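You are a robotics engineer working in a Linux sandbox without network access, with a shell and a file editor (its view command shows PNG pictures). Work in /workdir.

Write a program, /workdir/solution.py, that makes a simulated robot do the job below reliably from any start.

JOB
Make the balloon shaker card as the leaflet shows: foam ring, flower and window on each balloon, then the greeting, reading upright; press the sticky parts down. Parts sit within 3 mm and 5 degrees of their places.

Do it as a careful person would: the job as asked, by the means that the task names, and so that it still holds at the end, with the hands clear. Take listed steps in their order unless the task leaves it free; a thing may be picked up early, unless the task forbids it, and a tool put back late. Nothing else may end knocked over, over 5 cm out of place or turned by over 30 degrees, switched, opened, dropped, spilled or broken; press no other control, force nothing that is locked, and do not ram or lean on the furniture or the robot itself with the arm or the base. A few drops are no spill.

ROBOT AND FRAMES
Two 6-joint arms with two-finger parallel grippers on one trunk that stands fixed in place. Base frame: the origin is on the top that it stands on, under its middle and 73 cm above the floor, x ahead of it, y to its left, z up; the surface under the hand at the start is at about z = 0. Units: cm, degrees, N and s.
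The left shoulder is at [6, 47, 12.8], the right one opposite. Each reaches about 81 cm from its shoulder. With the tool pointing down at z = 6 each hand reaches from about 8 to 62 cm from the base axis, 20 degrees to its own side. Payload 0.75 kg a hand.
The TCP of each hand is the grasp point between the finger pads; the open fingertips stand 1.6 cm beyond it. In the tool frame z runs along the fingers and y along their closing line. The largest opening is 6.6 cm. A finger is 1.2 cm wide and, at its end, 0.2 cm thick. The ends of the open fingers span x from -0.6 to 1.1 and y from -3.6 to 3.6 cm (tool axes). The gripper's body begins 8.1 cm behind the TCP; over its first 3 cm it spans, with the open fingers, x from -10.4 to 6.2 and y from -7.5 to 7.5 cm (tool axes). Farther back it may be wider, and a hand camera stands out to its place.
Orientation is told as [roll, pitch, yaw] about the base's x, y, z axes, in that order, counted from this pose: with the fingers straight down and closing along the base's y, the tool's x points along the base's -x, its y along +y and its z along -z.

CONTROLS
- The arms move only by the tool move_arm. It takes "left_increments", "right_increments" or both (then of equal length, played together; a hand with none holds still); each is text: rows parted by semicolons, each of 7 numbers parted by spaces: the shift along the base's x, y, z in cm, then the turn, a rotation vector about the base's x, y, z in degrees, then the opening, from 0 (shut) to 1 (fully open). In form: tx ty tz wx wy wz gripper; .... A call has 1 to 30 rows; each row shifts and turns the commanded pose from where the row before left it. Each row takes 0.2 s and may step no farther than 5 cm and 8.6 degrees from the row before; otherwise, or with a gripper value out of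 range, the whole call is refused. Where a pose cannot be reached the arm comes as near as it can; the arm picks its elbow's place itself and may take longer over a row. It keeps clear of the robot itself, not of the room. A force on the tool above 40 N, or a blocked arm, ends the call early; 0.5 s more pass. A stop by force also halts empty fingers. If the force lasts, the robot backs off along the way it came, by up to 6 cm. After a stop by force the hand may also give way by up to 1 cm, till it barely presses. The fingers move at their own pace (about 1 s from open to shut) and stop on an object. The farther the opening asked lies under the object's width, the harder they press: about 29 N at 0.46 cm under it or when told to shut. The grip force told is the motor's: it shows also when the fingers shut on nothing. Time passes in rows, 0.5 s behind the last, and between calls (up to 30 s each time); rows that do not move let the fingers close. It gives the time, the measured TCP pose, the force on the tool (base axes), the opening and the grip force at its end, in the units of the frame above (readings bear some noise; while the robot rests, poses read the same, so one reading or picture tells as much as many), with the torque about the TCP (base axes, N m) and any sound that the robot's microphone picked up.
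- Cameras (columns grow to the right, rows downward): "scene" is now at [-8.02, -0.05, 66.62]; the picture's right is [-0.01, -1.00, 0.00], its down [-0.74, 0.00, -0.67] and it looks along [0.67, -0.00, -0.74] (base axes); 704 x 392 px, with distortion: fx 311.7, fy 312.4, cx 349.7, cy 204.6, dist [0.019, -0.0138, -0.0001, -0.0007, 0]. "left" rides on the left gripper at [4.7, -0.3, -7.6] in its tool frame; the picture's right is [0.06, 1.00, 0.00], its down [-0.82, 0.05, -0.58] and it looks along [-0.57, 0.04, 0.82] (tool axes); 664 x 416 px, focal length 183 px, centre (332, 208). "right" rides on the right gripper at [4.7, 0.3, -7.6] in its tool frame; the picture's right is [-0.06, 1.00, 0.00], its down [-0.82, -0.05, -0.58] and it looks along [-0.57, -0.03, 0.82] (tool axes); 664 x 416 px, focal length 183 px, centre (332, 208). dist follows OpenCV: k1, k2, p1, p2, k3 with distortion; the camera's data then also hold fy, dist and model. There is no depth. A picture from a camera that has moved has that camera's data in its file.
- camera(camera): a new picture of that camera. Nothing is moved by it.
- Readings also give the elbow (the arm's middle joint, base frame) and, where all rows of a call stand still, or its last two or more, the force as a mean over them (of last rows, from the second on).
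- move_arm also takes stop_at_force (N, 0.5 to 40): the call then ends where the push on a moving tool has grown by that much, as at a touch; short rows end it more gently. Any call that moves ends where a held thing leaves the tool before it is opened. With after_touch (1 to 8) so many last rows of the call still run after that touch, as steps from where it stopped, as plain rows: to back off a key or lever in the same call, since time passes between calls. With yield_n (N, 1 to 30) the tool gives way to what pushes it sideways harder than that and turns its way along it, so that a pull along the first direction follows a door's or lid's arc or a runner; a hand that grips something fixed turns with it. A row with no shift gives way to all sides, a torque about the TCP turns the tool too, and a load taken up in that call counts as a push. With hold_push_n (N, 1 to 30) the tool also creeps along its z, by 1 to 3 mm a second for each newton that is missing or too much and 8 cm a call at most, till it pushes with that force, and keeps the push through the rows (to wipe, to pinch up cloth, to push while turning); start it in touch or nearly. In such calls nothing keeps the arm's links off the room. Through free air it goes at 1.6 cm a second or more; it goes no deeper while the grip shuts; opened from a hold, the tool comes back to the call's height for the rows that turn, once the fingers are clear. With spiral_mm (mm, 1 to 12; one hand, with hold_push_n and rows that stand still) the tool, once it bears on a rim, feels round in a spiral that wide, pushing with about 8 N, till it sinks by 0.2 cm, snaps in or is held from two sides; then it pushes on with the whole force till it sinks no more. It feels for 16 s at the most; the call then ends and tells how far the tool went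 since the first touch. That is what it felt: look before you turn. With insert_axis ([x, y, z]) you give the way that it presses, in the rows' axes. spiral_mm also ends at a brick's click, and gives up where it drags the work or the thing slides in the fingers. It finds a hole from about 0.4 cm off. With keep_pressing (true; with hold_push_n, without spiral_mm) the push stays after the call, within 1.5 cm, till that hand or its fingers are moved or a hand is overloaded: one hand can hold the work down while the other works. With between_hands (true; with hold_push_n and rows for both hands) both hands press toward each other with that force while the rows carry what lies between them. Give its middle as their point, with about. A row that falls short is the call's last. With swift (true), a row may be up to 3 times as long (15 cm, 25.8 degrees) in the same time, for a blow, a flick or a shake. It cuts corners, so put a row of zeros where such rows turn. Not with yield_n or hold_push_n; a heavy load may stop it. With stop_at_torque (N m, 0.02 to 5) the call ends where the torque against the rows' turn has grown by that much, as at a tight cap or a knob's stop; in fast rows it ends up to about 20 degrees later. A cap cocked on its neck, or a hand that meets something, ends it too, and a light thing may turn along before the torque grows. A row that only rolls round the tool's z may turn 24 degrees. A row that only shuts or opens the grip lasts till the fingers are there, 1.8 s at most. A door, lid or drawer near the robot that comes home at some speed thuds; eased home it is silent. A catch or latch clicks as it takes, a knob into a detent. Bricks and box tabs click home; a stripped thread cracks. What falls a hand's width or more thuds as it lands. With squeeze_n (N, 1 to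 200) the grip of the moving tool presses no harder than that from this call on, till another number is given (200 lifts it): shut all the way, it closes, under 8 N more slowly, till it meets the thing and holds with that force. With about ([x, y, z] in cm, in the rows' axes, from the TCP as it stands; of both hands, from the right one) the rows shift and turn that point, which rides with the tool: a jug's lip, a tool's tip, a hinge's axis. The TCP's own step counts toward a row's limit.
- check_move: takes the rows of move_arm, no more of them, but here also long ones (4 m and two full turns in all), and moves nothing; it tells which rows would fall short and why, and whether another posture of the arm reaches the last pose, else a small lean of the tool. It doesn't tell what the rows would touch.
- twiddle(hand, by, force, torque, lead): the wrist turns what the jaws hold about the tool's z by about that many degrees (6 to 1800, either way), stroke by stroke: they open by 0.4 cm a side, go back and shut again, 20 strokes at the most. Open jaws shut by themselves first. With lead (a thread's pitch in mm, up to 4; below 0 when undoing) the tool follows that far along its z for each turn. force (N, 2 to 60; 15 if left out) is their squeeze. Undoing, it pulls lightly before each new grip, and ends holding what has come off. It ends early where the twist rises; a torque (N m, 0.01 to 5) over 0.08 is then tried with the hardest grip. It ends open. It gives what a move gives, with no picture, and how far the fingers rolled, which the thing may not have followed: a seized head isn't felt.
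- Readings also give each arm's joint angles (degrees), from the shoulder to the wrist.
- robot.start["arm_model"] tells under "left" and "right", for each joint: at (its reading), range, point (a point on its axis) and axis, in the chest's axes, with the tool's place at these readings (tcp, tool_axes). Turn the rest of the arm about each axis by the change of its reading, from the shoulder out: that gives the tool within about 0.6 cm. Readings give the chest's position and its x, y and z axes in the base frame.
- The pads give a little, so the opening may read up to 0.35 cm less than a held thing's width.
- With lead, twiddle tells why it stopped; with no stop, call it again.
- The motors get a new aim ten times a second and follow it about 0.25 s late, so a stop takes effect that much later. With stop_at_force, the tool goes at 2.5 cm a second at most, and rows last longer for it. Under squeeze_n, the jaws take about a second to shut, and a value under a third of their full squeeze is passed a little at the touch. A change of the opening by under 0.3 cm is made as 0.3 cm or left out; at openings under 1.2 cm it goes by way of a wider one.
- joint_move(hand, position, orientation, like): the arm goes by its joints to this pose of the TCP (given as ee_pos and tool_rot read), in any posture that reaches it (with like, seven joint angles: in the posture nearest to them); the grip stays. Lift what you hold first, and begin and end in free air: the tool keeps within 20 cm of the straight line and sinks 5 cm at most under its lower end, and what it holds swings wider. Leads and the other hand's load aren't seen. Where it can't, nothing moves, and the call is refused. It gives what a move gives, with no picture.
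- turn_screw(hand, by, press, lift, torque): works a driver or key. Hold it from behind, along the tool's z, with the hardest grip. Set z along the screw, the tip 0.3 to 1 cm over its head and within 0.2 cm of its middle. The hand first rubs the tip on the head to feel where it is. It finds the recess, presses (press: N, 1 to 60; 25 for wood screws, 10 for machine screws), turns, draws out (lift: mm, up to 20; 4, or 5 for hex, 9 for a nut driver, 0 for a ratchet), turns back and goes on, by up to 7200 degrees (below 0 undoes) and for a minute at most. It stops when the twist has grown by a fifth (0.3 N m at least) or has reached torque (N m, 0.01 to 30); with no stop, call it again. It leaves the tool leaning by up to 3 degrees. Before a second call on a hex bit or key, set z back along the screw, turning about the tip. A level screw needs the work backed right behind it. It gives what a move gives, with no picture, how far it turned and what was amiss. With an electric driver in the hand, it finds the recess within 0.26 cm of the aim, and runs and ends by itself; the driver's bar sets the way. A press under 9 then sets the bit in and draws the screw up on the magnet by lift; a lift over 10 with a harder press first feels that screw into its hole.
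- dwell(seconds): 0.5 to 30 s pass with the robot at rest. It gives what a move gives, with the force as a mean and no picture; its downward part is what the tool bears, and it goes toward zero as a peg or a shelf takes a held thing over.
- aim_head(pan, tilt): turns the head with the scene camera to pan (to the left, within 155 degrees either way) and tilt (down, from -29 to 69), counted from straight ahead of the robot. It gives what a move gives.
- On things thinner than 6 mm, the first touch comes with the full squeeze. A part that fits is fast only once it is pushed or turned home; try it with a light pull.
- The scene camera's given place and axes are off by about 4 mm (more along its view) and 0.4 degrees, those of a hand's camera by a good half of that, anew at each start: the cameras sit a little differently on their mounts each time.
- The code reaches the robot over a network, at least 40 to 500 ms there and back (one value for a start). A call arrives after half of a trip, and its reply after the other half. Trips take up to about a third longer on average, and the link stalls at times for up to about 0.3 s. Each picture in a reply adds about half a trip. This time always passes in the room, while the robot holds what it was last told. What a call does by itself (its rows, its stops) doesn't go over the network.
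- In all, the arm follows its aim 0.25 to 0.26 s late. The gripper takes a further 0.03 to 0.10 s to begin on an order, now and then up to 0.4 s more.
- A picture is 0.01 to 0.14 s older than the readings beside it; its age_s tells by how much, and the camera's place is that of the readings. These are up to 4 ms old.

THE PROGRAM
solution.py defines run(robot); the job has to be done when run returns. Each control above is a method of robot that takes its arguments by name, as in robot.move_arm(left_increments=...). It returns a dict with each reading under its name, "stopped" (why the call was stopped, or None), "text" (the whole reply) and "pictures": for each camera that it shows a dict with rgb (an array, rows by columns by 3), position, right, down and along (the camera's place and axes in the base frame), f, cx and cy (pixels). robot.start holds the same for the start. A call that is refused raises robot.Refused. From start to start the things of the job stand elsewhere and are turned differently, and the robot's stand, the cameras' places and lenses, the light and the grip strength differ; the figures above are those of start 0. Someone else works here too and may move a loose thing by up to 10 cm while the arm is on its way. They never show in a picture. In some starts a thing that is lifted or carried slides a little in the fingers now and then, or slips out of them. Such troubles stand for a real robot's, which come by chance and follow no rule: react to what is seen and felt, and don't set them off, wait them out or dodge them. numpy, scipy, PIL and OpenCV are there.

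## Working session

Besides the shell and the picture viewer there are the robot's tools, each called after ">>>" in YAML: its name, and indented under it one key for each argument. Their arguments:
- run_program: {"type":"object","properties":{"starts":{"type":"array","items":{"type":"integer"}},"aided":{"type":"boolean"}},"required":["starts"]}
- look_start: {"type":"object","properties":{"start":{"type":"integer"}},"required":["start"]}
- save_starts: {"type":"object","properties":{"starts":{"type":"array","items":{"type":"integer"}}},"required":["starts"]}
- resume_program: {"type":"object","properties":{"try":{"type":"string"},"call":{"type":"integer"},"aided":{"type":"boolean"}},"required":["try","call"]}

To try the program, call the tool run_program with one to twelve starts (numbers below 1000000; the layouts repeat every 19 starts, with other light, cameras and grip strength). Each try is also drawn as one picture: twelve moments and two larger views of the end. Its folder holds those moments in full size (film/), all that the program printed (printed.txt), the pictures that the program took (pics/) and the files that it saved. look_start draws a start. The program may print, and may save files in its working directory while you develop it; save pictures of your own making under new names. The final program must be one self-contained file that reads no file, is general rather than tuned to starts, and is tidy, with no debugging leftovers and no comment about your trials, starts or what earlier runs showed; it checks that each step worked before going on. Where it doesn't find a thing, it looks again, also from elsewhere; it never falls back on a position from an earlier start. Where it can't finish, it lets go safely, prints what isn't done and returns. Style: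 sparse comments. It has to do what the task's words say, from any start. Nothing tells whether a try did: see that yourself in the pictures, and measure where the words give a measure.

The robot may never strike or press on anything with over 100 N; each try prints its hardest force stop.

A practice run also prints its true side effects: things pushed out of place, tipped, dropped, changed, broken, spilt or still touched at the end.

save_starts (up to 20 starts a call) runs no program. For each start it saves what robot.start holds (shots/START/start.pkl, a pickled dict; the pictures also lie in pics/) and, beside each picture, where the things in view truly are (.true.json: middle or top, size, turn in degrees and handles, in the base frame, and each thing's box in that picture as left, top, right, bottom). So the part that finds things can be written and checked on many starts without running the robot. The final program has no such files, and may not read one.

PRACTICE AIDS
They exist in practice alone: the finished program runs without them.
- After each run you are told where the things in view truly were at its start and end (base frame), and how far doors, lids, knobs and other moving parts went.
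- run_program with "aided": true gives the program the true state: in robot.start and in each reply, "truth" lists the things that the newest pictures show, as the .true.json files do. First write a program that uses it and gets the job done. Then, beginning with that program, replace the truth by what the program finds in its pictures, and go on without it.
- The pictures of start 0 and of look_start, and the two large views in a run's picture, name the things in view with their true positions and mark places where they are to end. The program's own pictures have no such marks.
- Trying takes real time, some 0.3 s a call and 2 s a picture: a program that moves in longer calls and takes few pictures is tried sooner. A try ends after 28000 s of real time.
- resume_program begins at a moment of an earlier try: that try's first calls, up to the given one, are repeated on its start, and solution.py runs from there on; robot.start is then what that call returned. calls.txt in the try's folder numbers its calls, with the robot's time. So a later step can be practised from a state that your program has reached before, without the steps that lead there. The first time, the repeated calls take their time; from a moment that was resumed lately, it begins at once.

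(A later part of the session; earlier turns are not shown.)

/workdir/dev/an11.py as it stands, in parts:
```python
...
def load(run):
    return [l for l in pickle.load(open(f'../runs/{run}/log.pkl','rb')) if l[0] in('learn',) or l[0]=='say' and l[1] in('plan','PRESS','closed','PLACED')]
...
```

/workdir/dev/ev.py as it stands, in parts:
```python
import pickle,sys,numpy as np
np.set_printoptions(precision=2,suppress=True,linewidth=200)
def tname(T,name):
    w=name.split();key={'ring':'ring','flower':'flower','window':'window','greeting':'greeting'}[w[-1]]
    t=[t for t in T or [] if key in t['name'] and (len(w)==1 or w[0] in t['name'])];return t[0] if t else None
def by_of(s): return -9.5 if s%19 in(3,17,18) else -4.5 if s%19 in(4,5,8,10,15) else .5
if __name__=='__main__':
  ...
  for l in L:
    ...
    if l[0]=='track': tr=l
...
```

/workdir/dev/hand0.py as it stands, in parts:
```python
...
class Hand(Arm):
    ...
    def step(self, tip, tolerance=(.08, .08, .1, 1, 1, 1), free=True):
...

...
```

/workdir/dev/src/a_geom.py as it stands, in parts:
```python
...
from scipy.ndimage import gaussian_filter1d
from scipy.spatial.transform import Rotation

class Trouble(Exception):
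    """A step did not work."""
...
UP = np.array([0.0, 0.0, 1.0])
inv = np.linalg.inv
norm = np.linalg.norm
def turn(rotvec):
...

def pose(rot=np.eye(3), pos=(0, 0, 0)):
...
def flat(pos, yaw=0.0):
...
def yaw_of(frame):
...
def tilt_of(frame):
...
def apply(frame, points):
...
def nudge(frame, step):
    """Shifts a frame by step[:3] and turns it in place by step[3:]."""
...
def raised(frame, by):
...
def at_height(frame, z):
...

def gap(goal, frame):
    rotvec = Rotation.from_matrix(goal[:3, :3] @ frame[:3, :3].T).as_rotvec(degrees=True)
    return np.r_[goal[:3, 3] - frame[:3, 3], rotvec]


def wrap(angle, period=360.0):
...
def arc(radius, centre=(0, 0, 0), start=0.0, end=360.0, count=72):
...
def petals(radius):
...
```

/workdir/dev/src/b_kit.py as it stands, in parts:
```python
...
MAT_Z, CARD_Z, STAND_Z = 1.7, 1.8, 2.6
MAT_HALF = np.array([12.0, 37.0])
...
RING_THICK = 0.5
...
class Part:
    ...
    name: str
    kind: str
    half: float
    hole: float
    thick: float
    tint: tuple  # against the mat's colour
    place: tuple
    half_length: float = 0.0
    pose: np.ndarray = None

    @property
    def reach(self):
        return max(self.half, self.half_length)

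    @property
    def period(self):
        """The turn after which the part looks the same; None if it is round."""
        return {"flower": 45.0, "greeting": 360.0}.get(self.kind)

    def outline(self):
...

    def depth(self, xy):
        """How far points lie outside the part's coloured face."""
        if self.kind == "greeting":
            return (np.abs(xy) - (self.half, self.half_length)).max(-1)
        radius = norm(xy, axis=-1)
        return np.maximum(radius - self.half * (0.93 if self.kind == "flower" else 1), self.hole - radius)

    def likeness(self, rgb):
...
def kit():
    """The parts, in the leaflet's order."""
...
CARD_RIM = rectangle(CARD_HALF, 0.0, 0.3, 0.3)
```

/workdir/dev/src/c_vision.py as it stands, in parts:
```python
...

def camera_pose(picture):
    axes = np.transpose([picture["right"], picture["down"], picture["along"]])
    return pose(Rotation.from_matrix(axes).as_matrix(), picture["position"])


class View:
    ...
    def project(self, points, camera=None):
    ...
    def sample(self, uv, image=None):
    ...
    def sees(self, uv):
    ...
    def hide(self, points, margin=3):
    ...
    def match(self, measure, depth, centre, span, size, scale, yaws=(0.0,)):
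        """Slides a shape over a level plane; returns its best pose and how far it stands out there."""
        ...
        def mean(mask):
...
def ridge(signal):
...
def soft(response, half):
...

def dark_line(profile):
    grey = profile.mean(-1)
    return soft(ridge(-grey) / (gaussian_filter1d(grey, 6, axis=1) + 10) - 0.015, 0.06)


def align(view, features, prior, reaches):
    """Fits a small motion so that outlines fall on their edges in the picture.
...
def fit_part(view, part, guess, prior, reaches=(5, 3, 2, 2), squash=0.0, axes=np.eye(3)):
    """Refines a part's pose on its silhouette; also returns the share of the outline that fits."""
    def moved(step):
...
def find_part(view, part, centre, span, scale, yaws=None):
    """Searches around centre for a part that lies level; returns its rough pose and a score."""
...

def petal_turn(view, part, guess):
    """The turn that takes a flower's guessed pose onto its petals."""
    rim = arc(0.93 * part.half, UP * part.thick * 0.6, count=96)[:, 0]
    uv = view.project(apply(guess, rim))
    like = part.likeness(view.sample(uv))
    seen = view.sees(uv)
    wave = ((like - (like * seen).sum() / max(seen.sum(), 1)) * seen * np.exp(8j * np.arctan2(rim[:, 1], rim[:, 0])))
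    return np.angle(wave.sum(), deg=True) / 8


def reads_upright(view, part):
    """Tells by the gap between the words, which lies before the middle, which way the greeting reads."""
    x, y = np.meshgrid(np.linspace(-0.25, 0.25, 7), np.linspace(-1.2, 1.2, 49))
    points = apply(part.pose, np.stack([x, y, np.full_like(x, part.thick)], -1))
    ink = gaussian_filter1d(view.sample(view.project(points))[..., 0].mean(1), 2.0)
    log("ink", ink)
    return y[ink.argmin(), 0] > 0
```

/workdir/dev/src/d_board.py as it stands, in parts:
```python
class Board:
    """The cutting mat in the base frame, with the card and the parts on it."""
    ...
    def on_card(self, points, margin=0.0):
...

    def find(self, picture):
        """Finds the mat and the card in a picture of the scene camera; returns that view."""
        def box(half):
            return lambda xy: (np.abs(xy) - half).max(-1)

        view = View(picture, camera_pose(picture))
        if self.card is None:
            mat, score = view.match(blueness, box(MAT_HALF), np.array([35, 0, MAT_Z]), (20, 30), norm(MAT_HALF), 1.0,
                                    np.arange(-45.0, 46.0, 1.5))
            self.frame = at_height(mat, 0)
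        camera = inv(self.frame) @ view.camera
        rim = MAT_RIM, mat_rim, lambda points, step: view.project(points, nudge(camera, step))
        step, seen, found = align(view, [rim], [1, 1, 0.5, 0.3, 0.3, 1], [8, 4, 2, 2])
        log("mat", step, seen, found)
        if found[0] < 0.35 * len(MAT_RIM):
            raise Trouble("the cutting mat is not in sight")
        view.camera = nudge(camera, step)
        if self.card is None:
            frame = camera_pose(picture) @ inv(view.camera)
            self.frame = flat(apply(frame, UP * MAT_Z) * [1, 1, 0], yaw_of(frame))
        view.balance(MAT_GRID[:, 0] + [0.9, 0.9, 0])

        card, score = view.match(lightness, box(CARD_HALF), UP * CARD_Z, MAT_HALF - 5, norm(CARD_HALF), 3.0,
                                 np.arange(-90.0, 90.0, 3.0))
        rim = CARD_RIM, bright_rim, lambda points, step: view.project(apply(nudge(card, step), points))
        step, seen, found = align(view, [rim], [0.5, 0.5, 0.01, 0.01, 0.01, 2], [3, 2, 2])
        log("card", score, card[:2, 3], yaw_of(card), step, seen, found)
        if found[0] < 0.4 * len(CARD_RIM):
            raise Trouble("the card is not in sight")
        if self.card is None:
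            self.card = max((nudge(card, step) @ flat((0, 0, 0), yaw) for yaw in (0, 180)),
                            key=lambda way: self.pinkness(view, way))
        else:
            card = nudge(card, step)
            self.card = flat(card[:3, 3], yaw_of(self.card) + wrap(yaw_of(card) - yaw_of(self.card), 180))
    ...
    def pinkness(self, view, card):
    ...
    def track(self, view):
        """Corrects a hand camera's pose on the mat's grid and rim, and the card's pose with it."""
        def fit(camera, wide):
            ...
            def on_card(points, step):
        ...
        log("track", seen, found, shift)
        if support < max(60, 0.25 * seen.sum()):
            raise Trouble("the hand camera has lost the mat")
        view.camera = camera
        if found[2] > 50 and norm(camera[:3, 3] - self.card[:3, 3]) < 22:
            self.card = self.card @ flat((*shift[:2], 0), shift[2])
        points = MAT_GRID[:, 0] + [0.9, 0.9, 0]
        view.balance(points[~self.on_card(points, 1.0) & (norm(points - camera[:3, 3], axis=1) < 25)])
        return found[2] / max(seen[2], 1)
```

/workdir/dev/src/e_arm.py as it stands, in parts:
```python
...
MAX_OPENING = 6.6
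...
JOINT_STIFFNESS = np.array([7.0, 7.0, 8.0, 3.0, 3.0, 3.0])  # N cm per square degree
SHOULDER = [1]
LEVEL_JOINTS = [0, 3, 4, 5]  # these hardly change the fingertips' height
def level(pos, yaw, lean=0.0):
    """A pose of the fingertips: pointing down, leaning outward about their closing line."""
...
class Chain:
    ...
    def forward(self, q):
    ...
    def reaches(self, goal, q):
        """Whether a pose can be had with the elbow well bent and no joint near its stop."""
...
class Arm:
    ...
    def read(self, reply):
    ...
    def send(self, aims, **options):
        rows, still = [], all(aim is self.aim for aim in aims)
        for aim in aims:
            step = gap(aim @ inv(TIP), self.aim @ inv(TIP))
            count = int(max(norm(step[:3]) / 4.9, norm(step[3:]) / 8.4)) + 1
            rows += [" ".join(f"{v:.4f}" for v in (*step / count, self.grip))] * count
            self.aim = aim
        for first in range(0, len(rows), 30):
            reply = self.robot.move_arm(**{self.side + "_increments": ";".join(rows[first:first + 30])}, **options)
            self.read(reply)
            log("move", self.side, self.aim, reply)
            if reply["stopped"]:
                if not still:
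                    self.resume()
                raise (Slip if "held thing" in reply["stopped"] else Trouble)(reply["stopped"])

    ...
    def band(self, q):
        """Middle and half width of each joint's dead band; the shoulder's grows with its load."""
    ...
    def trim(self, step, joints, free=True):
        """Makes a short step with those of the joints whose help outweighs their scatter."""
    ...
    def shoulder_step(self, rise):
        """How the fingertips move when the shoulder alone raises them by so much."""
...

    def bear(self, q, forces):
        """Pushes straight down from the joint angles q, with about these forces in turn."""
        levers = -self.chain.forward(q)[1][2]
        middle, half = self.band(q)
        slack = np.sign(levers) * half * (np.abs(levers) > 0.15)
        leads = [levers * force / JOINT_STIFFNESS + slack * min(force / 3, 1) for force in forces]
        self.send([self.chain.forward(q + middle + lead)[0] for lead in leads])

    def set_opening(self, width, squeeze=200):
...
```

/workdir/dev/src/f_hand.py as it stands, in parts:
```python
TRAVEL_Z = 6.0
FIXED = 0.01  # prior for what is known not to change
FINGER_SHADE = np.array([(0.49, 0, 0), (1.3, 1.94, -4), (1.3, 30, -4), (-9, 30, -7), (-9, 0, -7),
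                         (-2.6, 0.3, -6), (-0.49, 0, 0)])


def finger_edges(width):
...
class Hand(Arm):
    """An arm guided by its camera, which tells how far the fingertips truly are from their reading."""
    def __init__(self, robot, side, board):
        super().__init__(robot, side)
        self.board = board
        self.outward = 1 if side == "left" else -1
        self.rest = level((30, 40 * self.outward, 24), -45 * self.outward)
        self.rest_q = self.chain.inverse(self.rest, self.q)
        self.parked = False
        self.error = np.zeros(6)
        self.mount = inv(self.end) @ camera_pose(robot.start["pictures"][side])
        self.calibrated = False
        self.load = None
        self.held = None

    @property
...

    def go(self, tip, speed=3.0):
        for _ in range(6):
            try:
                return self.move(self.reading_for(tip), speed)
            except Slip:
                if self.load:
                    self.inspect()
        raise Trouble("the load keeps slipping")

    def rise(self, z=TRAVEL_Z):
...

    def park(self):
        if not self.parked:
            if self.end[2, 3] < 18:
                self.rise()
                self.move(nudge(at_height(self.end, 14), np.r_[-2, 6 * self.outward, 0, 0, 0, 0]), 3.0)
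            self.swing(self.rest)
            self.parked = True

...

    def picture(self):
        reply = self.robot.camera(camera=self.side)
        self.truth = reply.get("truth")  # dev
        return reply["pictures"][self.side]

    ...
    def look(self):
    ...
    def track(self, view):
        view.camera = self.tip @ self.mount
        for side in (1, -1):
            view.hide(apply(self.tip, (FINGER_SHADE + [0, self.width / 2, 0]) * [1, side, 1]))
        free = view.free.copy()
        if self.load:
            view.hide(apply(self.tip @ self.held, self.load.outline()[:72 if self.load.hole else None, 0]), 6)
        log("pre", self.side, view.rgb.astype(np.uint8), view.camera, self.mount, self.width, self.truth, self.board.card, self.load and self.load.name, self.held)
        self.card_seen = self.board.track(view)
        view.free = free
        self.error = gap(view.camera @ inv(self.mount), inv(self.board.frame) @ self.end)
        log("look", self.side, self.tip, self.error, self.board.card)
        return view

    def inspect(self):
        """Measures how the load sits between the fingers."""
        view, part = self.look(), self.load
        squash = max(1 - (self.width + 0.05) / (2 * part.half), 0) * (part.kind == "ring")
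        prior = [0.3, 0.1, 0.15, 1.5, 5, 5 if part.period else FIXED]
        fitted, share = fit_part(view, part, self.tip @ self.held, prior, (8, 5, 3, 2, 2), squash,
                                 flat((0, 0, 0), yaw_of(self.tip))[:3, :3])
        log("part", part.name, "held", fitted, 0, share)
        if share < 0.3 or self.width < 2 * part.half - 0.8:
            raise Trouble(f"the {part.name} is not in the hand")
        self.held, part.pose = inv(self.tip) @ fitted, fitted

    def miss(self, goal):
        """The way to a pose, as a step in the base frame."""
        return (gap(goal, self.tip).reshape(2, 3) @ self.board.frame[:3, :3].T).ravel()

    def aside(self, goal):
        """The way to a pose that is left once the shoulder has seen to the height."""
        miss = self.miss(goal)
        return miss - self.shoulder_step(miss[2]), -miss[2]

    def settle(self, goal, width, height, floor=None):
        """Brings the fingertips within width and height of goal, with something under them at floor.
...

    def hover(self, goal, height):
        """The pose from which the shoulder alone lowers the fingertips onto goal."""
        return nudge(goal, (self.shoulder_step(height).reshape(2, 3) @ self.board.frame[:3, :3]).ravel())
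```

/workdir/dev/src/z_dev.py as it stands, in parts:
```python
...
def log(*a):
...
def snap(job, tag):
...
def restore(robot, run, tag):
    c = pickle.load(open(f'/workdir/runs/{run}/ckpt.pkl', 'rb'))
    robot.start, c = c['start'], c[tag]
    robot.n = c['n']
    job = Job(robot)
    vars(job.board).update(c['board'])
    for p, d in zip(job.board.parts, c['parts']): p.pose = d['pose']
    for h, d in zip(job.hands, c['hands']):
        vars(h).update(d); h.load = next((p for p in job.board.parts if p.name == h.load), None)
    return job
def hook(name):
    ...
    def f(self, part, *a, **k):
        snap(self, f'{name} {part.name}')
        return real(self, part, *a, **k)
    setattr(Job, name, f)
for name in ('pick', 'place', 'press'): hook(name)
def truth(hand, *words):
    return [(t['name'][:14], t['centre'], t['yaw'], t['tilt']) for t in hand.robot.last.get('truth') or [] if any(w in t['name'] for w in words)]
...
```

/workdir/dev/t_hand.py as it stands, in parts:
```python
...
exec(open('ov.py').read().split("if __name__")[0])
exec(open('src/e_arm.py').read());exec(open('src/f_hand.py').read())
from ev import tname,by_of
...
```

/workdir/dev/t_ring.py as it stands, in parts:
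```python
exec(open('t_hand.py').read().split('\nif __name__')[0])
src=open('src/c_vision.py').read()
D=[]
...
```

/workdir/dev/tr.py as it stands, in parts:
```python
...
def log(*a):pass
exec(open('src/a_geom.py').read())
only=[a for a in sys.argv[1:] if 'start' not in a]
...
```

View /tmp/m.png

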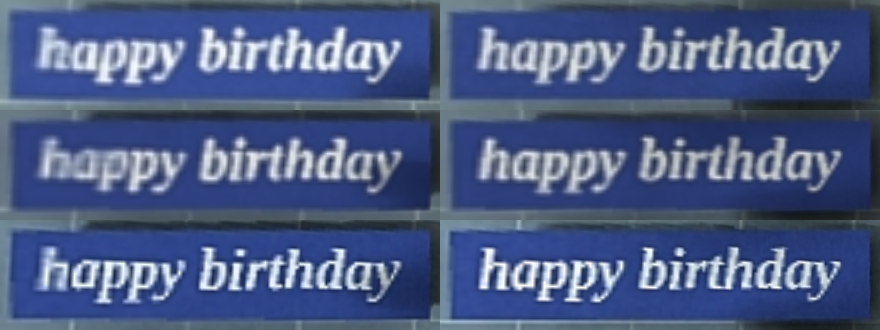

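```bash
cd /workdir/dev; rm -f EXP.py; cp -r src src_v20; python3 - <<'E'
import re
def sub(f,a,b):
    s=open('src/'+f).read(); assert s.count(a)==1,(f,a,s.count(a)); open('src/'+f,'w').write(s.replace(a,b))
sub('a_geom.py','from scipy.spatial','from scipy.optimize import linprog\nfrom scipy.spatial')
sub('a_geom.py','''def gap(goal, frame):''','''def levelled(frame, most=0.0):
    """The frame with its tilt cut down to most."""
    axis = np.cross(frame[:3, 2], UP)
    return nudge(frame, np.r_[0, 0, 0, axis / (norm(axis) + 1e-9) * max(tilt_of(frame) - most, 0)])


def apart(a, b):
    return norm((a - b)[:2, 3])


def gap(goal, frame):''')
sub('b_kit.py','''    pose: np.ndarray = None
''','''    pose: np.ndarray = None
    stand: np.ndarray = None
    astray: bool = False  # it may lie tilted, and on anything
''')
sub('b_kit.py','''    def depth(self, xy):
        """How far points lie outside the part's coloured face."""
        if self.kind == "greeting":
            return (np.abs(xy) - (self.half, self.half_length)).max(-1)
        radius = norm(xy, axis=-1)
        return np.maximum(radius - self.half * (0.93 if self.kind == "flower" else 1), self.hole - radius)
''','''    def beyond(self, xy):
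        """How far points lie outside the part's rim."""
        if self.kind == "greeting":
            return (np.abs(xy) - (self.half, self.half_length)).max(-1)
        return norm(xy, axis=-1) - self.half * (0.93 if self.kind == "flower" else 1)

    def depth(self, xy):
        """How far points lie outside the part's coloured face."""
        return np.maximum(self.beyond(xy), self.hole - norm(xy, axis=-1)) if self.hole else self.beyond(xy)

    def covers(self, xy):
        return (self.depth(xy) if self.kind == "ring" else self.beyond(xy)) < 0
''')
sub('c_vision.py','''def dark_line(profile):
    grey = profile.mean(-1)
    return soft(ridge(-grey) / (gaussian_filter1d(grey, 6, axis=1) + 10) - 0.015, 0.06)


''','')
sub('c_vision.py','''def petal_turn(view, part, guess):
    """The turn that takes a flower's guessed pose onto its petals."""
''','''def on_petals(view, part, guess):
    """Turns a flower's guessed pose onto its petals."""
    if part.kind != "flower":
        return guess
''')
sub('c_vision.py','''    return np.angle(wave.sum(), deg=True) / 8
''','''    return guess @ flat((0, 0, 0), np.angle(wave.sum(), deg=True) / 8)
''')
sub('c_vision.py','''def reads_upright(view, part):
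    """Tells by the gap between the words, which lies before the middle, which way the greeting reads."""
    x, y = np.meshgrid(np.linspace(-0.25, 0.25, 7), np.linspace(-1.2, 1.2, 49))
    points = apply(part.pose, np.stack([x, y, np.full_like(x, part.thick)], -1))
    ink = gaussian_filter1d(view.sample(view.project(points))[..., 0].mean(1), 2.0)
    log("ink", ink)
    return y[ink.argmin(), 0] > 0
''','''def reads_backward(view, part):
    """Tells by the gap between the greeting's words, which lies before its middle."""
    x, y = np.meshgrid(np.linspace(-0.25, 0.25, 7), np.linspace(-1.0, 1.0, 41))
    uv = view.project(apply(part.pose, np.stack([x, y, np.full_like(x, part.thick)], -1)))
    ink = gaussian_filter1d(view.sample(uv)[..., 0].mean(1), 2.0)
    log("ink", ink)
    return view.sees(uv).all() and ink[:20].min() < 0.8 * ink[21:].min()
''')
sub('d_board.py','''    def find(self, picture):''','''    def surface(self, points, without):
        """The height of whatever lies under these points, but for one part."""
        height = np.where(self.on_card(points), CARD_Z, MAT_Z)
        for part in self.parts:
            if part.stand is not None:
                inside = -part.beyond(apply(inv(part.stand), points)[..., :2])
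                boss = 0.2 * (part.kind == "ring" and inside > 0.6)
                height = np.maximum(height, (STAND_Z + boss) * (inside > 0.3))
            if part is not without and part.pose is not None:
                top = part.pose[2, 3] + part.thick
                height = np.maximum(height, top * part.covers(apply(inv(part.pose), points)[..., :2]))
        return height

    def rest(self, part, frame):
        """The pose in which a part comes to lie when it is let down from a level pose."""
        grid = np.mgrid[-22:23, -22:23].reshape(2, -1).T * part.reach / 22
        xy = grid[part.covers(grid)]
        heights = self.surface(apply(frame, np.c_[xy, np.zeros(len(xy))]), part)
        along_x, along_y, z = linprog([0, 0, 1], -np.c_[xy, np.ones(len(xy))], -heights, bounds=(None, None)).x
        return at_height(frame, z) @ pose(turn(np.degrees(np.arctan([along_y, -along_x, 0]))))

    def find(self, picture):''')
sub('d_board.py','''        if self.card is None:
            mat, score = view.match(blueness, box(MAT_HALF), np.array([35, 0, MAT_Z]), (20, 30), norm(MAT_HALF), 1.0,
                                    np.arange(-45.0, 46.0, 1.5))
            self.frame = at_height(mat, 0)
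        camera = inv(self.frame) @ view.camera
''','''        mat, _ = view.match(blueness, box(MAT_HALF), np.array([35, 0, MAT_Z]), (20, 30), norm(MAT_HALF), 1.0,
                            np.arange(-45.0, 46.0, 1.5))
        camera = inv(at_height(mat, 0)) @ view.camera
''')
sub('d_board.py','''        if self.card is None:
            frame = camera_pose(picture) @ inv(view.camera)
            self.frame = flat(apply(frame, UP * MAT_Z) * [1, 1, 0], yaw_of(frame))
''','''        frame = camera_pose(picture) @ inv(view.camera)
        frame = flat(apply(frame, UP * MAT_Z) * [1, 1, 0], yaw_of(frame))
        if self.card is None or norm(gap(frame, self.frame)) > 1.5:
            self.frame = frame
''')
sub('d_board.py','card, score = view.match(lightness','card, _ = view.match(lightness')
sub('d_board.py','log("card", score,','log("card", 0,')
sub('d_board.py','''        if self.card is None:
            self.card = max((nudge(card, step) @ flat((0, 0, 0), yaw) for yaw in (0, 180)),
                            key=lambda way: self.pinkness(view, way))
        else:
            card = nudge(card, step)
            self.card = flat(card[:3, 3], yaw_of(self.card) + wrap(yaw_of(card) - yaw_of(self.card), 180))
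''','''        ways = [flat(nudge(card, step)[:3, 3], yaw_of(card) + step[5] + yaw) for yaw in (0, 180)]
        if self.card is None or min(norm(gap(way, self.card)) for way in ways) > 1.5:
            self.card = max(ways, key=lambda way: self.pinkness(view, way))
''')
sub('d_board.py','''        return found[2] / max(seen[2], 1)
''','')
# arm
sub('e_arm.py','''            reply = self.robot.move_arm(**{self.side + "_increments": ";".join(rows[first:first + 30])}, **options)
            self.read(reply)
''','''            reply = self.robot.move_arm(**{self.side + "_increments": ";".join(rows[first:first + 30])}, **options)
            self.read(reply)
''')
s=open('src/f_hand.py').read()
a=s.index('    def go(self');b=s.index('    def park(')
s=s[:a]+s[a:b]+s[b:]
s=s.replace('''        self.rise()
        self.go(at_height(tip, TRAVEL_Z))
''','''        if apart(tip, self.tip) > 1.5 or self.tip[2, 3] > TRAVEL_Z:
            self.rise()
            self.go(at_height(tip, TRAVEL_Z))
        elif norm(gap(tip, self.tip)[3:]) > 10:
            self.go(at_height(tip, self.tip[2, 3]))
''')
s=s.replace('self.card_seen = self.board.track(view)','self.board.track(view)')
a=s.index('        view, part = self.look(), self.load');b=s.index('    def miss(')
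s=s[:a]+'''        view, part = self.look(), self.load
        squash = max(1 - (self.width + 0.05) / (2 * part.half), 0) * (part.kind == "ring")
        prior = [0.3, 0.1, 0.15, 1.5, 5, 5 if part.period else FIXED]
        axes = flat((0, 0, 0), yaw_of(self.tip))[:3, :3]
        part.pose = self.tip @ self.held
        guesses = [part.pose]
        if self.width > 2 * part.half - 0.8:
            found, _ = find_part(view, part, part.pose[:3, 3], (1.2, 1.2), 10.0, yaw_of(part.pose) + np.arange(-20, 21, 4))
            if part.kind != "greeting":
                found = pose(part.pose[:3, :3], found[:3, 3])
            guesses.append(on_petals(view, part, found))
        fits = [fit_part(view, part, guess, prior, (8, 5, 3, 2, 2), squash, axes) for guess in guesses]
        fitted, share = fits[-1] if fits[-1][1] > fits[0][1] + 0.03 else fits[0]
        log("part", part.name, "held", fitted, fits[-1][1] - fits[0][1], share)
        if share < 0.3 or len(fits) == 1:
            raise Trouble("it has slipped from the fingers")
        self.held, part.pose = inv(self.tip) @ fitted, fitted

'''+s[b:]
a=s.index('    def aside(');b=s.index('    def hover(')
s=s[:a]+'''    def settle(self, goal, width, height, room):
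        """Brings the fingertips within width and height of a goal that has so much room under it.

        The shoulder sees to the height and the other joints to the rest, which is always put right first.
        """
        extra = 0.0
        for attempt in range(18):
            miss, slack = self.miss(goal), 1 + attempt / 15
            above = -miss[2]
            there = abs(above) < height * slack
            aside = miss * [1, 1, 0, 1, 1, 1] if there else miss - self.shoulder_step(miss[2])
            off = norm(aside[:2]) > width * slack + 0.15 * max(above - 0.3, 0) or abs(aside[5]) > slack
            log("say", "  settle", aside, above)
            if off and above + room > 0.06:
                self.trim(aside, LEVEL_JOINTS)
            elif off:
                self.trim(self.shoulder_step(0.3), SHOULDER, free=False)
            elif there:
                break
            else:
                drop = above - 0.25 if above > 0.6 and room < 0.5 else above + np.sign(above) * extra
                self.trim(self.shoulder_step(-drop), SHOULDER, free=room + min(above, above - drop) > 0.1)
                stuck = abs(self.miss(goal)[2] + above) < 0.04
                if stuck and 0 < above < 0.25 - room:
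                    break
                extra = min(extra + 0.1, 0.3) * stuck

'''+s[b:]
open('src/f_hand.py','w').write(s)
E
cat > src/g_job.py <<'E'


# ---------------------------------------------------------------- the job

GRIP_HEIGHT = {"ring": 0.15, "flower": 0.07, "window": -0.17, "greeting": 0.07}  # fingertips over the underside
GRIP_LEEWAY = {"ring": 0.15, "flower": 0.03, "window": 0.08, "greeting": 0.08}  # how much higher they may be
SQUEEZE = 4.0
RING_SQUASH = 0.3
RELEASE_GAP = 0.3
PRESS_FORCE = 14.0
PLACE_TOLERANCE, TURN_TOLERANCE = 0.3, 5.0
ATTEMPTS = 7
LEANS = range(0, 36, 4)


@dataclass
class Grip:
    """A way to take a part."""
    hand: Hand
    heading: float  # the part's yaw, as far as its symmetry allows
    tip: np.ndarray  # the fingertips in the part's frame
    opening: float = MAX_OPENING

    def on(self, part):
        spin = self.heading - yaw_of(part.pose)
        spin -= wrap(spin, part.period) if part.period else 0
        return levelled(part.pose, 25) @ flat((0, 0, 0), spin) @ self.tip


class Job:
    def __init__(self, robot):
        self.robot = robot
        self.board = Board()
        self.hands = [Hand(robot, side, self.board) for side in ("left", "right")]
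        self.done = []

    def use(self, hand):
        for other in self.hands:
            if other is not hand:
                other.park()

    def by_distance(self, frame):
        where = apply(self.board.frame, frame[:3, 3])
        return sorted(self.hands, key=lambda hand: norm(where - hand.chain.points[0]))

    def twist(self, part):
        """The turn that the part needs on its way to the card."""
        return wrap(yaw_of(self.board.card) - yaw_of(part.pose), part.period) if part.period else 0.0

    def misfit(self, part):
        """How far the part lies from its place, as a share of what is allowed."""
        home = self.board.home(part)
        return max(apart(part.pose, home) / PLACE_TOLERANCE, abs(self.twist(part)) / TURN_TOLERANCE,
                   tilt_of(part.pose) / (2 * TURN_TOLERANCE))

    # ------------------------------------------------------------ finding

    def overviews(self):
        """Views of the scene camera from several directions, with the card masked."""
        self.use(None)
        for pan, tilt in ((0, 58), (18, 52), (-18, 52), (0, 45)):
            self.robot.aim_head(pan=pan, tilt=tilt)
            with suppress(Trouble):
                view = self.board.find(self.robot.camera(camera="scene")["pictures"]["scene"])
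                view.hide(apply(self.board.card, CARD_RIM[:, 0]))
                yield view

    def survey(self):
        missing = self.board.parts
        for view in self.overviews():
            for part in missing:
                found, score = find_part(view, part, UP * STAND_Z, MAT_HALF - 1, 5.0)
                log("say", "survey", part.name, found[:3, 3], score)
                part.pose, part.astray = found, score < 0.17
            missing = [part for part in missing if part.astray]
            if not missing:
                break
        if self.board.card is None:
            raise Trouble("the mat with the card is not in sight")

    def locate(self, view, part, span):
        """Measures a part that lies near its last known pose."""
        if part.astray:
            fitted, share = self.board.recognise(view, part, part.pose[:3, 3], span)
        else:
            yaws = yaw_of(part.pose) + np.arange(-12.0, 13.0, 4.0)
            guess, _ = find_part(view, part, part.pose[:3, 3], (span, span), 10.0, yaws)
            fitted, share = fit_part(view, part, on_petals(view, part, guess), LEVEL_PRIOR)
        log("part", part.name, "astray" if part.astray else "lie", fitted, 0, share)
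        if share < 0.3:
            raise Trouble("it is not where it was expected")
        part.pose = fitted

    def look_at(self, spot):
        """A view of a spot on the board, through the open fingers of the nearest hand."""
        for lean, hand in product(LEANS, self.by_distance(flat(spot))):
            tip = level((*spot[:2], TRAVEL_Z), -67.5 * hand.outward, lean)
            if hand.reaches(tip):
                self.use(hand)
                hand.rise()
                hand.travel(tip)
                hand.set_opening(MAX_OPENING)
                return hand.look()
        raise Trouble("it lies out of reach")

    def whereabouts(self, part):
        """Where to look for a part: back along its way, where the scene camera suspects it, then on the card."""
        last = part.pose[:3, 3]
        origin = last if part.stand is None else part.stand[:3, 3]
        yield from np.linspace(last, origin, 1 + round(norm((last - origin)[:2]) / 6))
        suspects = []
        for view in self.overviews():
            for spot in suspects:
                view.hide(arc(part.reach, spot, count=12)[:, 0])
            suspects.append(find_part(view, part, UP * (MAT_Z + STAND_Z) / 2, MAT_HALF, 5.0)[0][:3, 3])
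            yield suspects[-1]
            self.use(None)
        yield from apply(self.board.card, list(product((-3, 3), (-6, 0, 6), (0,))))

    def search(self, part):
        """Finds a part that has been dropped or moved."""
        best = 0.3, None
        for spot in self.whereabouts(part):
            with suppress(Trouble):
                view = self.look_at(spot)
                for offset in product((0, -4, 4), (0, -4, 4), (0,)):
                    found, share = self.board.recognise(view, part, spot + offset, 2.2)
                    best = max(best, (share, found), key=lambda option: option[0])
            log("say", "search", part.name, spot, best[0], best[1] is not None and best[1][:3, 3])
            if best[0] > 0.45:
                break
        if best[1] is None:
            raise Trouble("it is nowhere to be seen")
        part.pose = best[1]
        self.locate(self.look_at(part.pose[:3, 3]), part, 1.0)

    # ------------------------------------------------------------ handling

    def crowding(self, part, grip):
        """How deep the fingers would stand in other things, point by point."""
        inner, outer = part.half - 0.05, grip.opening / 2
        section = [(inner, 0), (outer, 0), (outer + 0.25, 0), (outer + 0.4, -0.45)]
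        points = [(x, side * y, z) for x, side, (y, z) in product(np.linspace(-0.55, 0.55, 5), (1, -1), section)]
        points = apply(grip.on(part), points)
        return np.maximum(self.board.surface(points, part) - points[:, 2], 0)

    def grips(self, part):
        """The grips with which a hand can take a part to its place, the most upright first."""
        if part.kind == "greeting":
            angles, spins, shifts = (90, -90), (0,), (0, 1.5, -1.5)
        else:
            angles, spins, shifts = (67.5, 90, 45), (0, 45, -45, 90, -90), (0, 0.25, -0.25)
        home = self.board.home(part)
        for lean, spin, angle, hand in product(LEANS, spins, angles, self.by_distance(part.pose)):
            heading = yaw_of(home) - self.twist(part) + spin
            # Leaning fingers hold the part near their lowest corners.
            tip = level(UP * GRIP_HEIGHT[part.kind], -hand.outward * angle, lean)
            tip = tip @ pose(pos=(-0.35 * min(lean / 20, 1), 0, 0))
            if hand.reaches(home @ tip) and hand.reaches(Grip(hand, heading, tip).on(part)):
                for spread, shift in product((1.2, 0.7, 0.35), shifts):
                    shifted = flat(turn(UP * yaw_of(tip))[:, 0] * shift) @ tip
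                    yield Grip(hand, heading, shifted, min(2 * part.half + spread, MAX_OPENING))

    def plan(self, part):
        """The first grip that leaves the fingers clear of other things, or else the least crowded."""
        options = []
        for grip in self.grips(part):
            depths = self.crowding(part, grip)
            lift = min(depths.max(), GRIP_LEEWAY[part.kind])
            grip.tip = raised(grip.tip, lift)
            options.append((np.maximum(depths - lift, 0).mean(), grip))
            if options[-1][0] == 0:
                break
        if not options:
            raise Trouble("no hand can take it to its place")
        cost, grip = min(options, key=lambda option: option[0])
        log("say", "plan", part.name, grip.hand.side, yaw_of(grip.tip), tilt_of(grip.tip), grip.heading, grip.tip[:3, 3], grip.opening, cost, len(options))
        return grip

    def approach(self, part):
        """Plans a grip and brings its hand over the part."""
        grip = self.plan(part)
        self.use(grip.hand)
        grip.hand.travel(grip.on(part))
        grip.hand.set_opening(grip.opening)
        view = grip.hand.look()
        self.locate(view, part, 2.0 if part.stand is None else 1.0)
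        if part.stand is None and abs(part.pose[2, 3] - STAND_Z) < 0.1:
            part.stand = part.pose
        return grip, view

    def pick(self, part):
        grip, view = self.approach(part)
        if part.kind == "greeting" and reads_backward(view, part):
            part.pose = part.pose @ flat((0, 0, 0), 180)
            grip, _ = self.approach(part)
        hand = grip.hand
        hand.go(hand.hover(grip.on(part), 1.0), speed=1.0)
        self.locate(hand.look(), part, 0.5)
        tip = grip.on(part)
        ends = apply(tip, list(product((-0.5, 0.5), (-grip.opening / 2, grip.opening / 2), (0,))))
        room = max((ends[:, 2] - self.board.surface(ends, part)).min(), 0)
        hand.settle(tip, min(0.1, (grip.opening - 2 * part.half) / 6), 0.06 if room < 0.1 else 0.09, room)

        hand.set_opening(2 * part.half - RING_SQUASH if part.kind == "ring" else 0, SQUEEZE)
        log("say", "closed", hand.width)
        if abs(hand.width - 2 * part.half) > 0.5:
            raise Trouble("the fingers have missed it")
        if not part.period:
            part.pose = part.pose @ flat((0, 0, 0), yaw_of(hand.tip) - yaw_of(part.pose))
        hand.load, hand.held = part, inv(hand.tip) @ raised(part.pose, 0.12 * (part.kind == "ring"))
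        hand.held[1, 3] = 0
        hand.source = hand.tip
        hand.rise(TRAVEL_Z if apart(part.pose, self.board.home(part)) > 1.0 else hand.tip[2, 3] + 1.2)
        hand.inspect()
        return grip

    def place(self, part, grip):
        """Lets a part go from just above its place, so that nothing sticks before it has been checked."""
        hand = grip.hand

        def goal():
            home = self.board.home(part)
            tip = home @ grip.tip
            if part.period:
                tip = flat((0, 0, 0), wrap(yaw_of(home) - yaw_of(tip @ hand.held), part.period)) @ tip
            tip[:3, 3] += home[:3, 3] - (tip @ hand.held)[:3, 3]
            sag = home[2, 3] - apply(tip @ hand.held, part.outline()[:, 0])[:, 2].min()
            floor = CARD_Z + (RING_THICK - 0.25 if part.kind == "flower" else 0)
            return raised(tip, RELEASE_GAP + max(floor - apply(tip, (0.49, 0, 0))[2], sag - 0.05, 0))

        if apart(goal(), hand.tip) > 1.5 or norm(gap(goal(), hand.tip)[3:]) > 10:
            hand.rise()
            hand.travel(goal())
            hand.inspect()
            hand.go(hand.hover(goal(), 1.1), speed=1.0)
        hand.settle(hand.hover(goal(), 0.4), 0.12, 0.2, RELEASE_GAP + 0.4)
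        hand.inspect()
        for _ in range(4):
            hand.settle(goal(), 0.07, 0.14, RELEASE_GAP)
            hand.inspect()
            miss = hand.miss(goal())
            log("say", "down", miss)
            if norm(miss[:2]) < 0.13 and abs(miss[5]) < 2.5:
                break
        part.pose, part.astray = flat(part.pose[:3, 3], yaw_of(part.pose)), False
        part.pose[2, 3] = self.board.home(part)[2, 3]
        hand.set_opening(2 * part.half + (0.3 if part.kind == "flower" else 0.7))
        hand.load = None
        hand.rise(4.5)
        self.locate(hand.look(), part, 0.8)
        log("say", "PLACED", part.name, apart(part.pose, self.board.home(part)), self.twist(part))

    def press(self, part):
        """Presses a part down at four spots, with the fingertips on the foam."""
        hand = self.by_distance(part.pose)[0]
        if part.kind == "greeting":
            strokes = [(0, 6.2), (0, 2.0)]
        else:
            across = 2 * part.hole + 0.3
            strokes = [(-90 * hand.outward, across), (0, across)]
        self.use(hand)
        for yaw, opening in strokes:
            def goal():
                return level(part.pose[:3, 3] + UP * (part.thick + 0.1), yaw_of(self.board.card) + yaw)

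            hand.travel(goal())
            hand.go(hand.hover(goal(), 1.4), speed=1.5)
            hand.set_opening(opening)
            self.locate(hand.look(), part, 0.5)
            hand.settle(goal(), 0.1, 0.1, 0.1)
            force = hand.push(PRESS_FORCE)
            log("say", "PRESS", part.name, force)
            hand.rise(4.2)
            if force < PRESS_FORCE - 2:
                raise Trouble("the press was too light")
        self.locate(hand.look(), part, 0.5)

    def persist(self, part, step):
        """Repeats a step that fails, each time with empty hands and after a search for the part."""
        for attempt in range(ATTEMPTS):
            try:
                if part.astray:
                    self.search(part)
                return step(part)
            except (Trouble, self.robot.Refused) as trouble:
                print(f"{part.name}: {trouble}")
                log("say", "TROUBLE", part.name, trouble)
                part.astray = True
                for hand in self.hands:
                    hand.let_go()
        raise Trouble(f"the {part.name} could not be mounted")

    def mount(self, part):
        """Brings a part to its place, and takes it up again while it lies amiss."""
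        for allowed in (0.7, 0.85, 0.95, 0.95) if part.kind != "flower" else (0.85, 0.95, 0.95):
            if self.misfit(part) < allowed:
                break
            self.place(part, self.pick(part))
        if self.misfit(part) > 2:
            raise Trouble("it does not stay in its place")
        part.pose, part.astray = at_height(levelled(part.pose), self.board.home(part)[2, 3]), False

    def run(self):
        self.survey()
        for part in self.board.parts:
            self.persist(part, self.mount)
            if part.kind != "flower":
                self.persist(part, self.press)
            log("say", "DONE", part.name, self.misfit(part))
            if self.misfit(part) < 1:
                self.done.append(part)

    def finish(self):
        """Lets go, takes the hands away and tells how the card stands."""
        for hand in self.hands:
            hand.let_go()
        for hand in sorted(self.hands, key=lambda hand: hand.tip[2, 3]):
            with suppress(Trouble, self.robot.Refused):
                hand.park()
        undone = [part.name for part in self.board.parts if part not in self.done]
        print("Not in place: " + ", ".join(undone) if undone else "The card is finished.")


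def run(robot):
    job = Job(robot)
    try:
        job.run()
    except (Trouble, robot.Refused) as trouble:
        print(f"Stopped: {trouble}")
    finally:
        job.finish()
E
python3 - <<'E'
def sub(f,a,b):
    s=open('src/'+f).read(); assert s.count(a)==1,(f,a,s.count(a)); open('src/'+f,'w').write(s.replace(a,b))
sub('f_hand.py','FIXED = 0.01  # prior for what is known not to change\n','')
sub('c_vision.py','''def camera_pose(picture):''','''FIXED = 0.01  # prior for what is known not to change
LEVEL_PRIOR = [0.3, 0.3, FIXED, FIXED, FIXED, 5]


def camera_pose(picture):''')
sub('f_hand.py','''        self.held = None
''','''        self.held = None  # the load's pose between the fingertips
        self.source = None  # where the fingertips took it up
''')
sub('f_hand.py','''    def picture(self):''','''    def let_go(self):
        """Opens and rises; what may still be in the fingers is first brought back to where it was taken up."""
        if self.parked:
            return
        if self.load:
            self.load.pose, self.load = self.tip @ self.held, None
            if self.width > 0.5:
                with suppress(Trouble, self.robot.Refused):
                    self.rise()
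                    self.travel(self.source)
                    self.go(raised(self.source, 0.9), speed=1.0)
        with suppress(Trouble, self.robot.Refused):
            self.set_opening(self.width + 0.7)
            self.rise()

    def picture(self):''')
sub('e_arm.py','''    def bear(self, q, forces):
        """Pushes straight down from the joint angles q, with about these forces in turn."""
        levers = -self.chain.forward(q)[1][2]
        middle, half = self.band(q)
        slack = np.sign(levers) * half * (np.abs(levers) > 0.15)
        leads = [levers * force / JOINT_STIFFNESS + slack * min(force / 3, 1) for force in forces]
        self.send([self.chain.forward(q + middle + lead)[0] for lead in leads])
''','''    def push(self, force):
        """Bears straight down with about this force for a second; returns the force felt."""
        q = self.q
        levers = -self.chain.forward(q)[1][2]
        middle, half = self.band(q)
        slack = np.sign(levers) * half * (np.abs(levers) > 0.15)

        def bear(forces):
            leads = [levers * f / JOINT_STIFFNESS + slack * min(f / 3, 1) for f in forces]
            self.send([self.chain.forward(q + middle + lead)[0] for lead in leads])

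        bear([*np.linspace(0, force, 7), *[force] * 7])
        felt = self.force[2]
        bear(np.linspace(force, 0, 4))
        return felt
''')
sub('d_board.py','''    def find(self, picture):''','''    def recognise(self, view, part, centre, span):
        """Finds a part that may lie tilted and at any height; returns its pose and the share of it that fits."""
        found, score = find_part(view, part, np.r_[centre[:2], np.clip(centre[2], MAT_Z, STAND_Z)], (span, span), 7.0)
        if score < 0.05:
            return found, 0.0
        eye = view.camera[:3, 3]
        sight = (found[:3, 3] - eye) / (found[2, 3] - eye[2])
        heading = yaw_of(found) - wrap(yaw_of(found) - yaw_of(part.pose), 180) + wrap(yaw_of(found) - yaw_of(part.pose), 180)
        heading = yaw_of(part.pose) + wrap(yaw_of(found) - yaw_of(part.pose), 180)
        guesses = [flat(eye + sight * (STAND_Z - eye[2]), heading)] * (part.stand is None)
        for z in np.arange(MAT_Z, STAND_Z + 0.7, 0.15):
            lying = self.rest(part, flat(eye + sight * (z - eye[2]), heading))
            if abs(lying[2, 3] - z) < 0.16 and all(norm(gap(lying, other)) > 0.3 for other in guesses):
                guesses.append(lying)
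        fits = [(found, 0.0)]
        for guess in guesses:
            fitted, share = fit_part(view, part, on_petals(view, part, guess), [0.3, 0.3, 0.2, 8, 8, 5], (8, 5, 3, 2, 2))
            lying = self.rest(part, flat(fitted[:3, 3], yaw_of(fitted)))
            lying[:2, 3] += sight[:2] * (lying[2, 3] - fitted[2, 3])
            settled, settled_share = fit_part(view, part, lying, LEVEL_PRIOR)
            fits.append((settled, settled_share) if settled_share > share - 0.05 else (fitted, share - 0.05))
        return max(fits, key=lambda fit: fit[1])

    def find(self, picture):''')
sub('d_board.py','''        heading = yaw_of(found) - wrap(yaw_of(found) - yaw_of(part.pose), 180) + wrap(yaw_of(found) - yaw_of(part.pose), 180)
''','')
sub('d_board.py','boss = 0.2 * (part.kind == "ring" and inside > 0.6)','boss = 0.2 * (part.kind == "ring") * (inside > 0.6)')
s=open('src/z_dev.py').read()
s=s.replace("for p, d in zip(job.board.parts, c['parts']): p.pose = d['pose']","for p, d in zip(job.board.parts, c['parts']): vars(p).update(d)")
s=s.replace("for name in ('pick', 'place', 'press'): hook(name)","for name in ('mount', 'search', 'press'): hook(name)")
s=s.replace("        snap(self, f'{name} {part.name}')\n","        snap(self, f'{name} {part.name} {self.robot.n}'); log('say', f'== {name} {part.name} {self.robot.n}')\n")
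s=s.replace("def truth(","""def state(board): return copy.deepcopy([vars(p) for p in board.parts])
DROP = eval(open('/workdir/dev/DROP.txt').read()) if os.path.exists('/workdir/dev/DROP.txt') else None
real_travel = Hand.travel
dropped, rng = set(), None
def travel(self, tip):
    global rng
    rng = rng or np.random.default_rng(int(abs(self.robot.start['left_ee_pos'][1]) * 1000))
    part = self.load
    if DROP and part and part.name not in dropped and any(w in part.name for w in DROP):
        dropped.add(part.name)
        end = at_height(tip, TRAVEL_Z)
        self.go(nudge(self.tip, gap(end, self.tip) * min(rng.uniform(0, 1.15), 1)))
        grip = self.grip
        self.set_opening(self.width + 0.8)
        self.set_opening(grip * MAX_OPENING, SQUEEZE)
        log('say', 'DROPPED', part.name, self.tip[:3, 3])
    real_travel(self, tip)
Hand.travel = travel
def truth(""")
open('src/z_dev.py','w').write(s)
sub('f_hand.py','self.load and self.load.name, self.held)','self.load and self.load.name, self.held, state(self.board))')
E
cat src/[a-z]_*.py > ../solution.py; python3 -m pyflakes ../solution.py 2>&1 | head; python3 -c "import sys; sys.path.insert(0,'..'); import solution"
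```

```text
python3.13: No module named pyflakes
```

>>> run_program:
  starts: [14]
  aided: true

```text
start 14: the program ran to its end; ended at 1071 s after 444 calls; force stops 0; side effects: none; picture: runs/025_start14/film.png
truly, at the start (base frame, cm): large sticky foam ring middle [33.5, 15.5, 2.9], turned -90.0 degrees; gold flower charm middle [25.5, 31.0, 2.8], turned -90.0 degrees; pink balloon window middle [33.5, -23.0, 2.7], turned -90.0 degrees; medium sticky foam ring middle [25.5, -14.5, 2.9], turned -90.0 degrees; purple flower charm middle [33.5, -30.0, 2.8], turned -90.0 degrees; teal balloon window middle [33.5, 24.0, 2.7], turned -90.0 degrees; small sticky foam ring middle [25.5, 23.0, 2.9], turned -90.0 degrees; red flower charm middle [33.5, 31.0, 2.8], turned -90.0 degrees; orange balloon window middle [33.5, -14.5, 2.7], turned -90.0 degrees; blue greeting strip middle [25.5, -25.7, 2.8], turned -90.0 degrees; printed balloon card middle [29.2, 0.5, 1.8], turned -90.0 degrees; shaker card board middle [32.0, 0.5, 1.4], turned -90.0 degrees; shaker card leaflet middle [59.6, -2.1, 13.3], turned -89.0 degrees
truly, at the end (base frame, cm): large sticky foam ring middle [31.1, 5.8, 2.1], turned -93.0 degrees; gold flower charm middle [31.1, 5.9, 2.0], turned -89.0 degrees; pink balloon window middle [31.1, 5.8, 2.4], turned -90.0 degrees; medium sticky foam ring middle [32.1, -0.3, 2.1], turned -90.0 degrees; purple flower charm middle [32.1, -0.3, 2.0], turned -90.0 degrees; teal balloon window middle [32.1, -0.3, 2.4], turned -90.0 degrees; red flower charm middle [30.6, -5.3, 2.0], turned -91.0 degrees; orange balloon window middle [30.6, -5.3, 2.4], turned -89.0 degrees; blue greeting strip middle [24.8, 0.4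, 2.0], turned -90.0 degrees; yellow t-shirt middle [33.5, 51.6, 2.8], its own corners (two of the hem, then the upper outer ends) [[39.8, 49.8, 0.2], [36.9, 58.5, 0.2], [33.9, 61.2, 0.1], [37.9, 43.4, 0.1]], the middle of its top edge [23.5, 53.7, 0.2], 21% lying open
The card is finished.
```

```bash
cd /workdir/dev; cat > score.py <<'E'
import pickle,sys,numpy as np,glob
def log(*a):pass
for f in('a_geom','b_kit'): exec(open(f'src/{f}.py').read())
from ev import tname,by_of
K={p.name:p for p in kit()}
np.set_printoptions(precision=2,suppress=True,linewidth=200)
for run in sys.argv[1:]:
    L=pickle.load(open(f'{run}/log.pkl','rb'));res={};npl={};tr=[];done=[];card=None
    for l in L:
        if l[0]=='pre':
            T=l[6] or [];c=[t for t in T if 'printed' in t['name']];card=c[0] if c else card
            for n,p in K.items():
                t=tname(T,n)
                if t and card: res[n]=(norm((np.array(t['centre'])-apply(flat(card['centre'],card['yaw']+90),p.place))[:2]),wrap(t['yaw']-card['yaw'],p.period or 360),t['tilt'])
        if l[0]=='say' and l[1]=='PLACED': npl[l[2]]=npl.get(l[2],0)+1
        if l[0]=='say' and l[1]=='TROUBLE': tr.append(l[2]+': '+str(l[3])[:22])
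        if l[0]=='say' and l[1]=='DONE': done.append(l[3]*0.3)
    print(run[-12:],'est',np.array(done),'\n      true',np.array([res.get(n,[np.nan])[0] for n in K]),'turn',[int(res[n][1]) for n in K if n in res],'tilt',max([r[2] for r in res.values()],default=0),{k:v for k,v in npl.items() if v>1},tr if '-t' not in run else '')
E
python3 score.py ../runs/025*; grep -E "plan|down|PLACED|PRESS" ../runs/025_start14/say.txt | head -60; echo "['ring','flower','window','greeting']" > DROP.txt
```

```text
/025_start14 est [0.06 0.06 0.1  0.11 0.05 0.03 0.06 0.17 0.03 0.14] 
      true [0.1  0.1  0.1  0.14 0.1  0.1  0.1  0.1  0.1  0.1 ] turn [-3, 0, -1, 1, 0, -1, 0, 0, 1, 0] tilt 0 {} []
plan large ring left -67.50 0.00 0.38 [0.   0.   0.15] 6.60 0.00 1
down [ 0.02 -0.02  0.    0.1  -0.22 -0.05]
PLACED large ring 0.05 0.00
PRESS large ring 20.97
PRESS large ring 19.09
plan medium ring right 67.50 0.00 0.04 [0.   0.   0.15] 6.00 0.00 1
down [-0.05 -0.01 -0.09  0.01  0.04  0.1 ]
PLACED medium ring 0.08 0.00
PRESS medium ring 18.37
PRESS medium ring 21.73
plan small ring left -67.50 8.00 0.03 [ 0.05 -0.13  0.17] 5.20 0.00 1
down [ 0.03  0.03  0.03  0.37 -0.07  0.07]
PLACED small ring 0.04 0.00
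PRESS small ring 20.19
PRESS small ring 19.25
plan gold flower left -67.50 0.00 -0.00 [0.   0.   0.07] 4.40 0.00 1
down [-0.1  -0.01  0.19 -0.13 -0.05 -3.87]
down [-0.02  0.08  0.19  0.11 -0.37 -0.62]
PLACED gold flower 0.11 -0.80
plan purple flower right 67.50 0.00 -0.00 [0.   0.   0.07] 3.70 0.00 1
down [ 0.01  0.06  0.05  0.1   0.03 -0.33]
PLACED purple flower 0.05 0.48
plan red flower left -67.50 8.00 -0.00 [ 0.05 -0.13  0.09] 3.00 0.00 1
down [-0.02 -0.04 -0.04  0.59 -1.   -0.08]
PLACED red flower 0.03 0.08
plan pink window right 67.50 8.00 -0.16 [ 0.05  0.13 -0.15] 6.60 0.00 1
down [ 0.01 -0.04 -0.13 -0.21  0.01  0.41]
PLACED pink window 0.10 0.00
PRESS pink window 17.37
PRESS pink window 21.81
plan teal window left -67.50 0.00 0.04 [ 0.    0.   -0.17] 6.20 0.00 1
down [ 0.02  0.04  0.04  0.16  0.08 -0.16]
PLACED teal window 0.11 0.00
PRESS teal window 23.59
PRESS teal window 21.88
plan orange window right 67.50 0.00 0.08 [ 0.    0.   -0.17] 5.40 0.00 1
down [ 0.01  0.02 -0.11 -0.17  0.28 -0.04]
PLACED orange window 0.00 0.00
PRESS orange window 22.69
PRESS orange window 21.72
plan greeting right 90.00 0.00 -0.00 [0.   0.   0.07] 3.00 0.00 1
down [-0.03  0.05 -0.18 -0.17  0.29 -0.02]
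PLACED greeting 0.06 0.17
PRESS greeting 23.98
PRESS greeting 21.60
```

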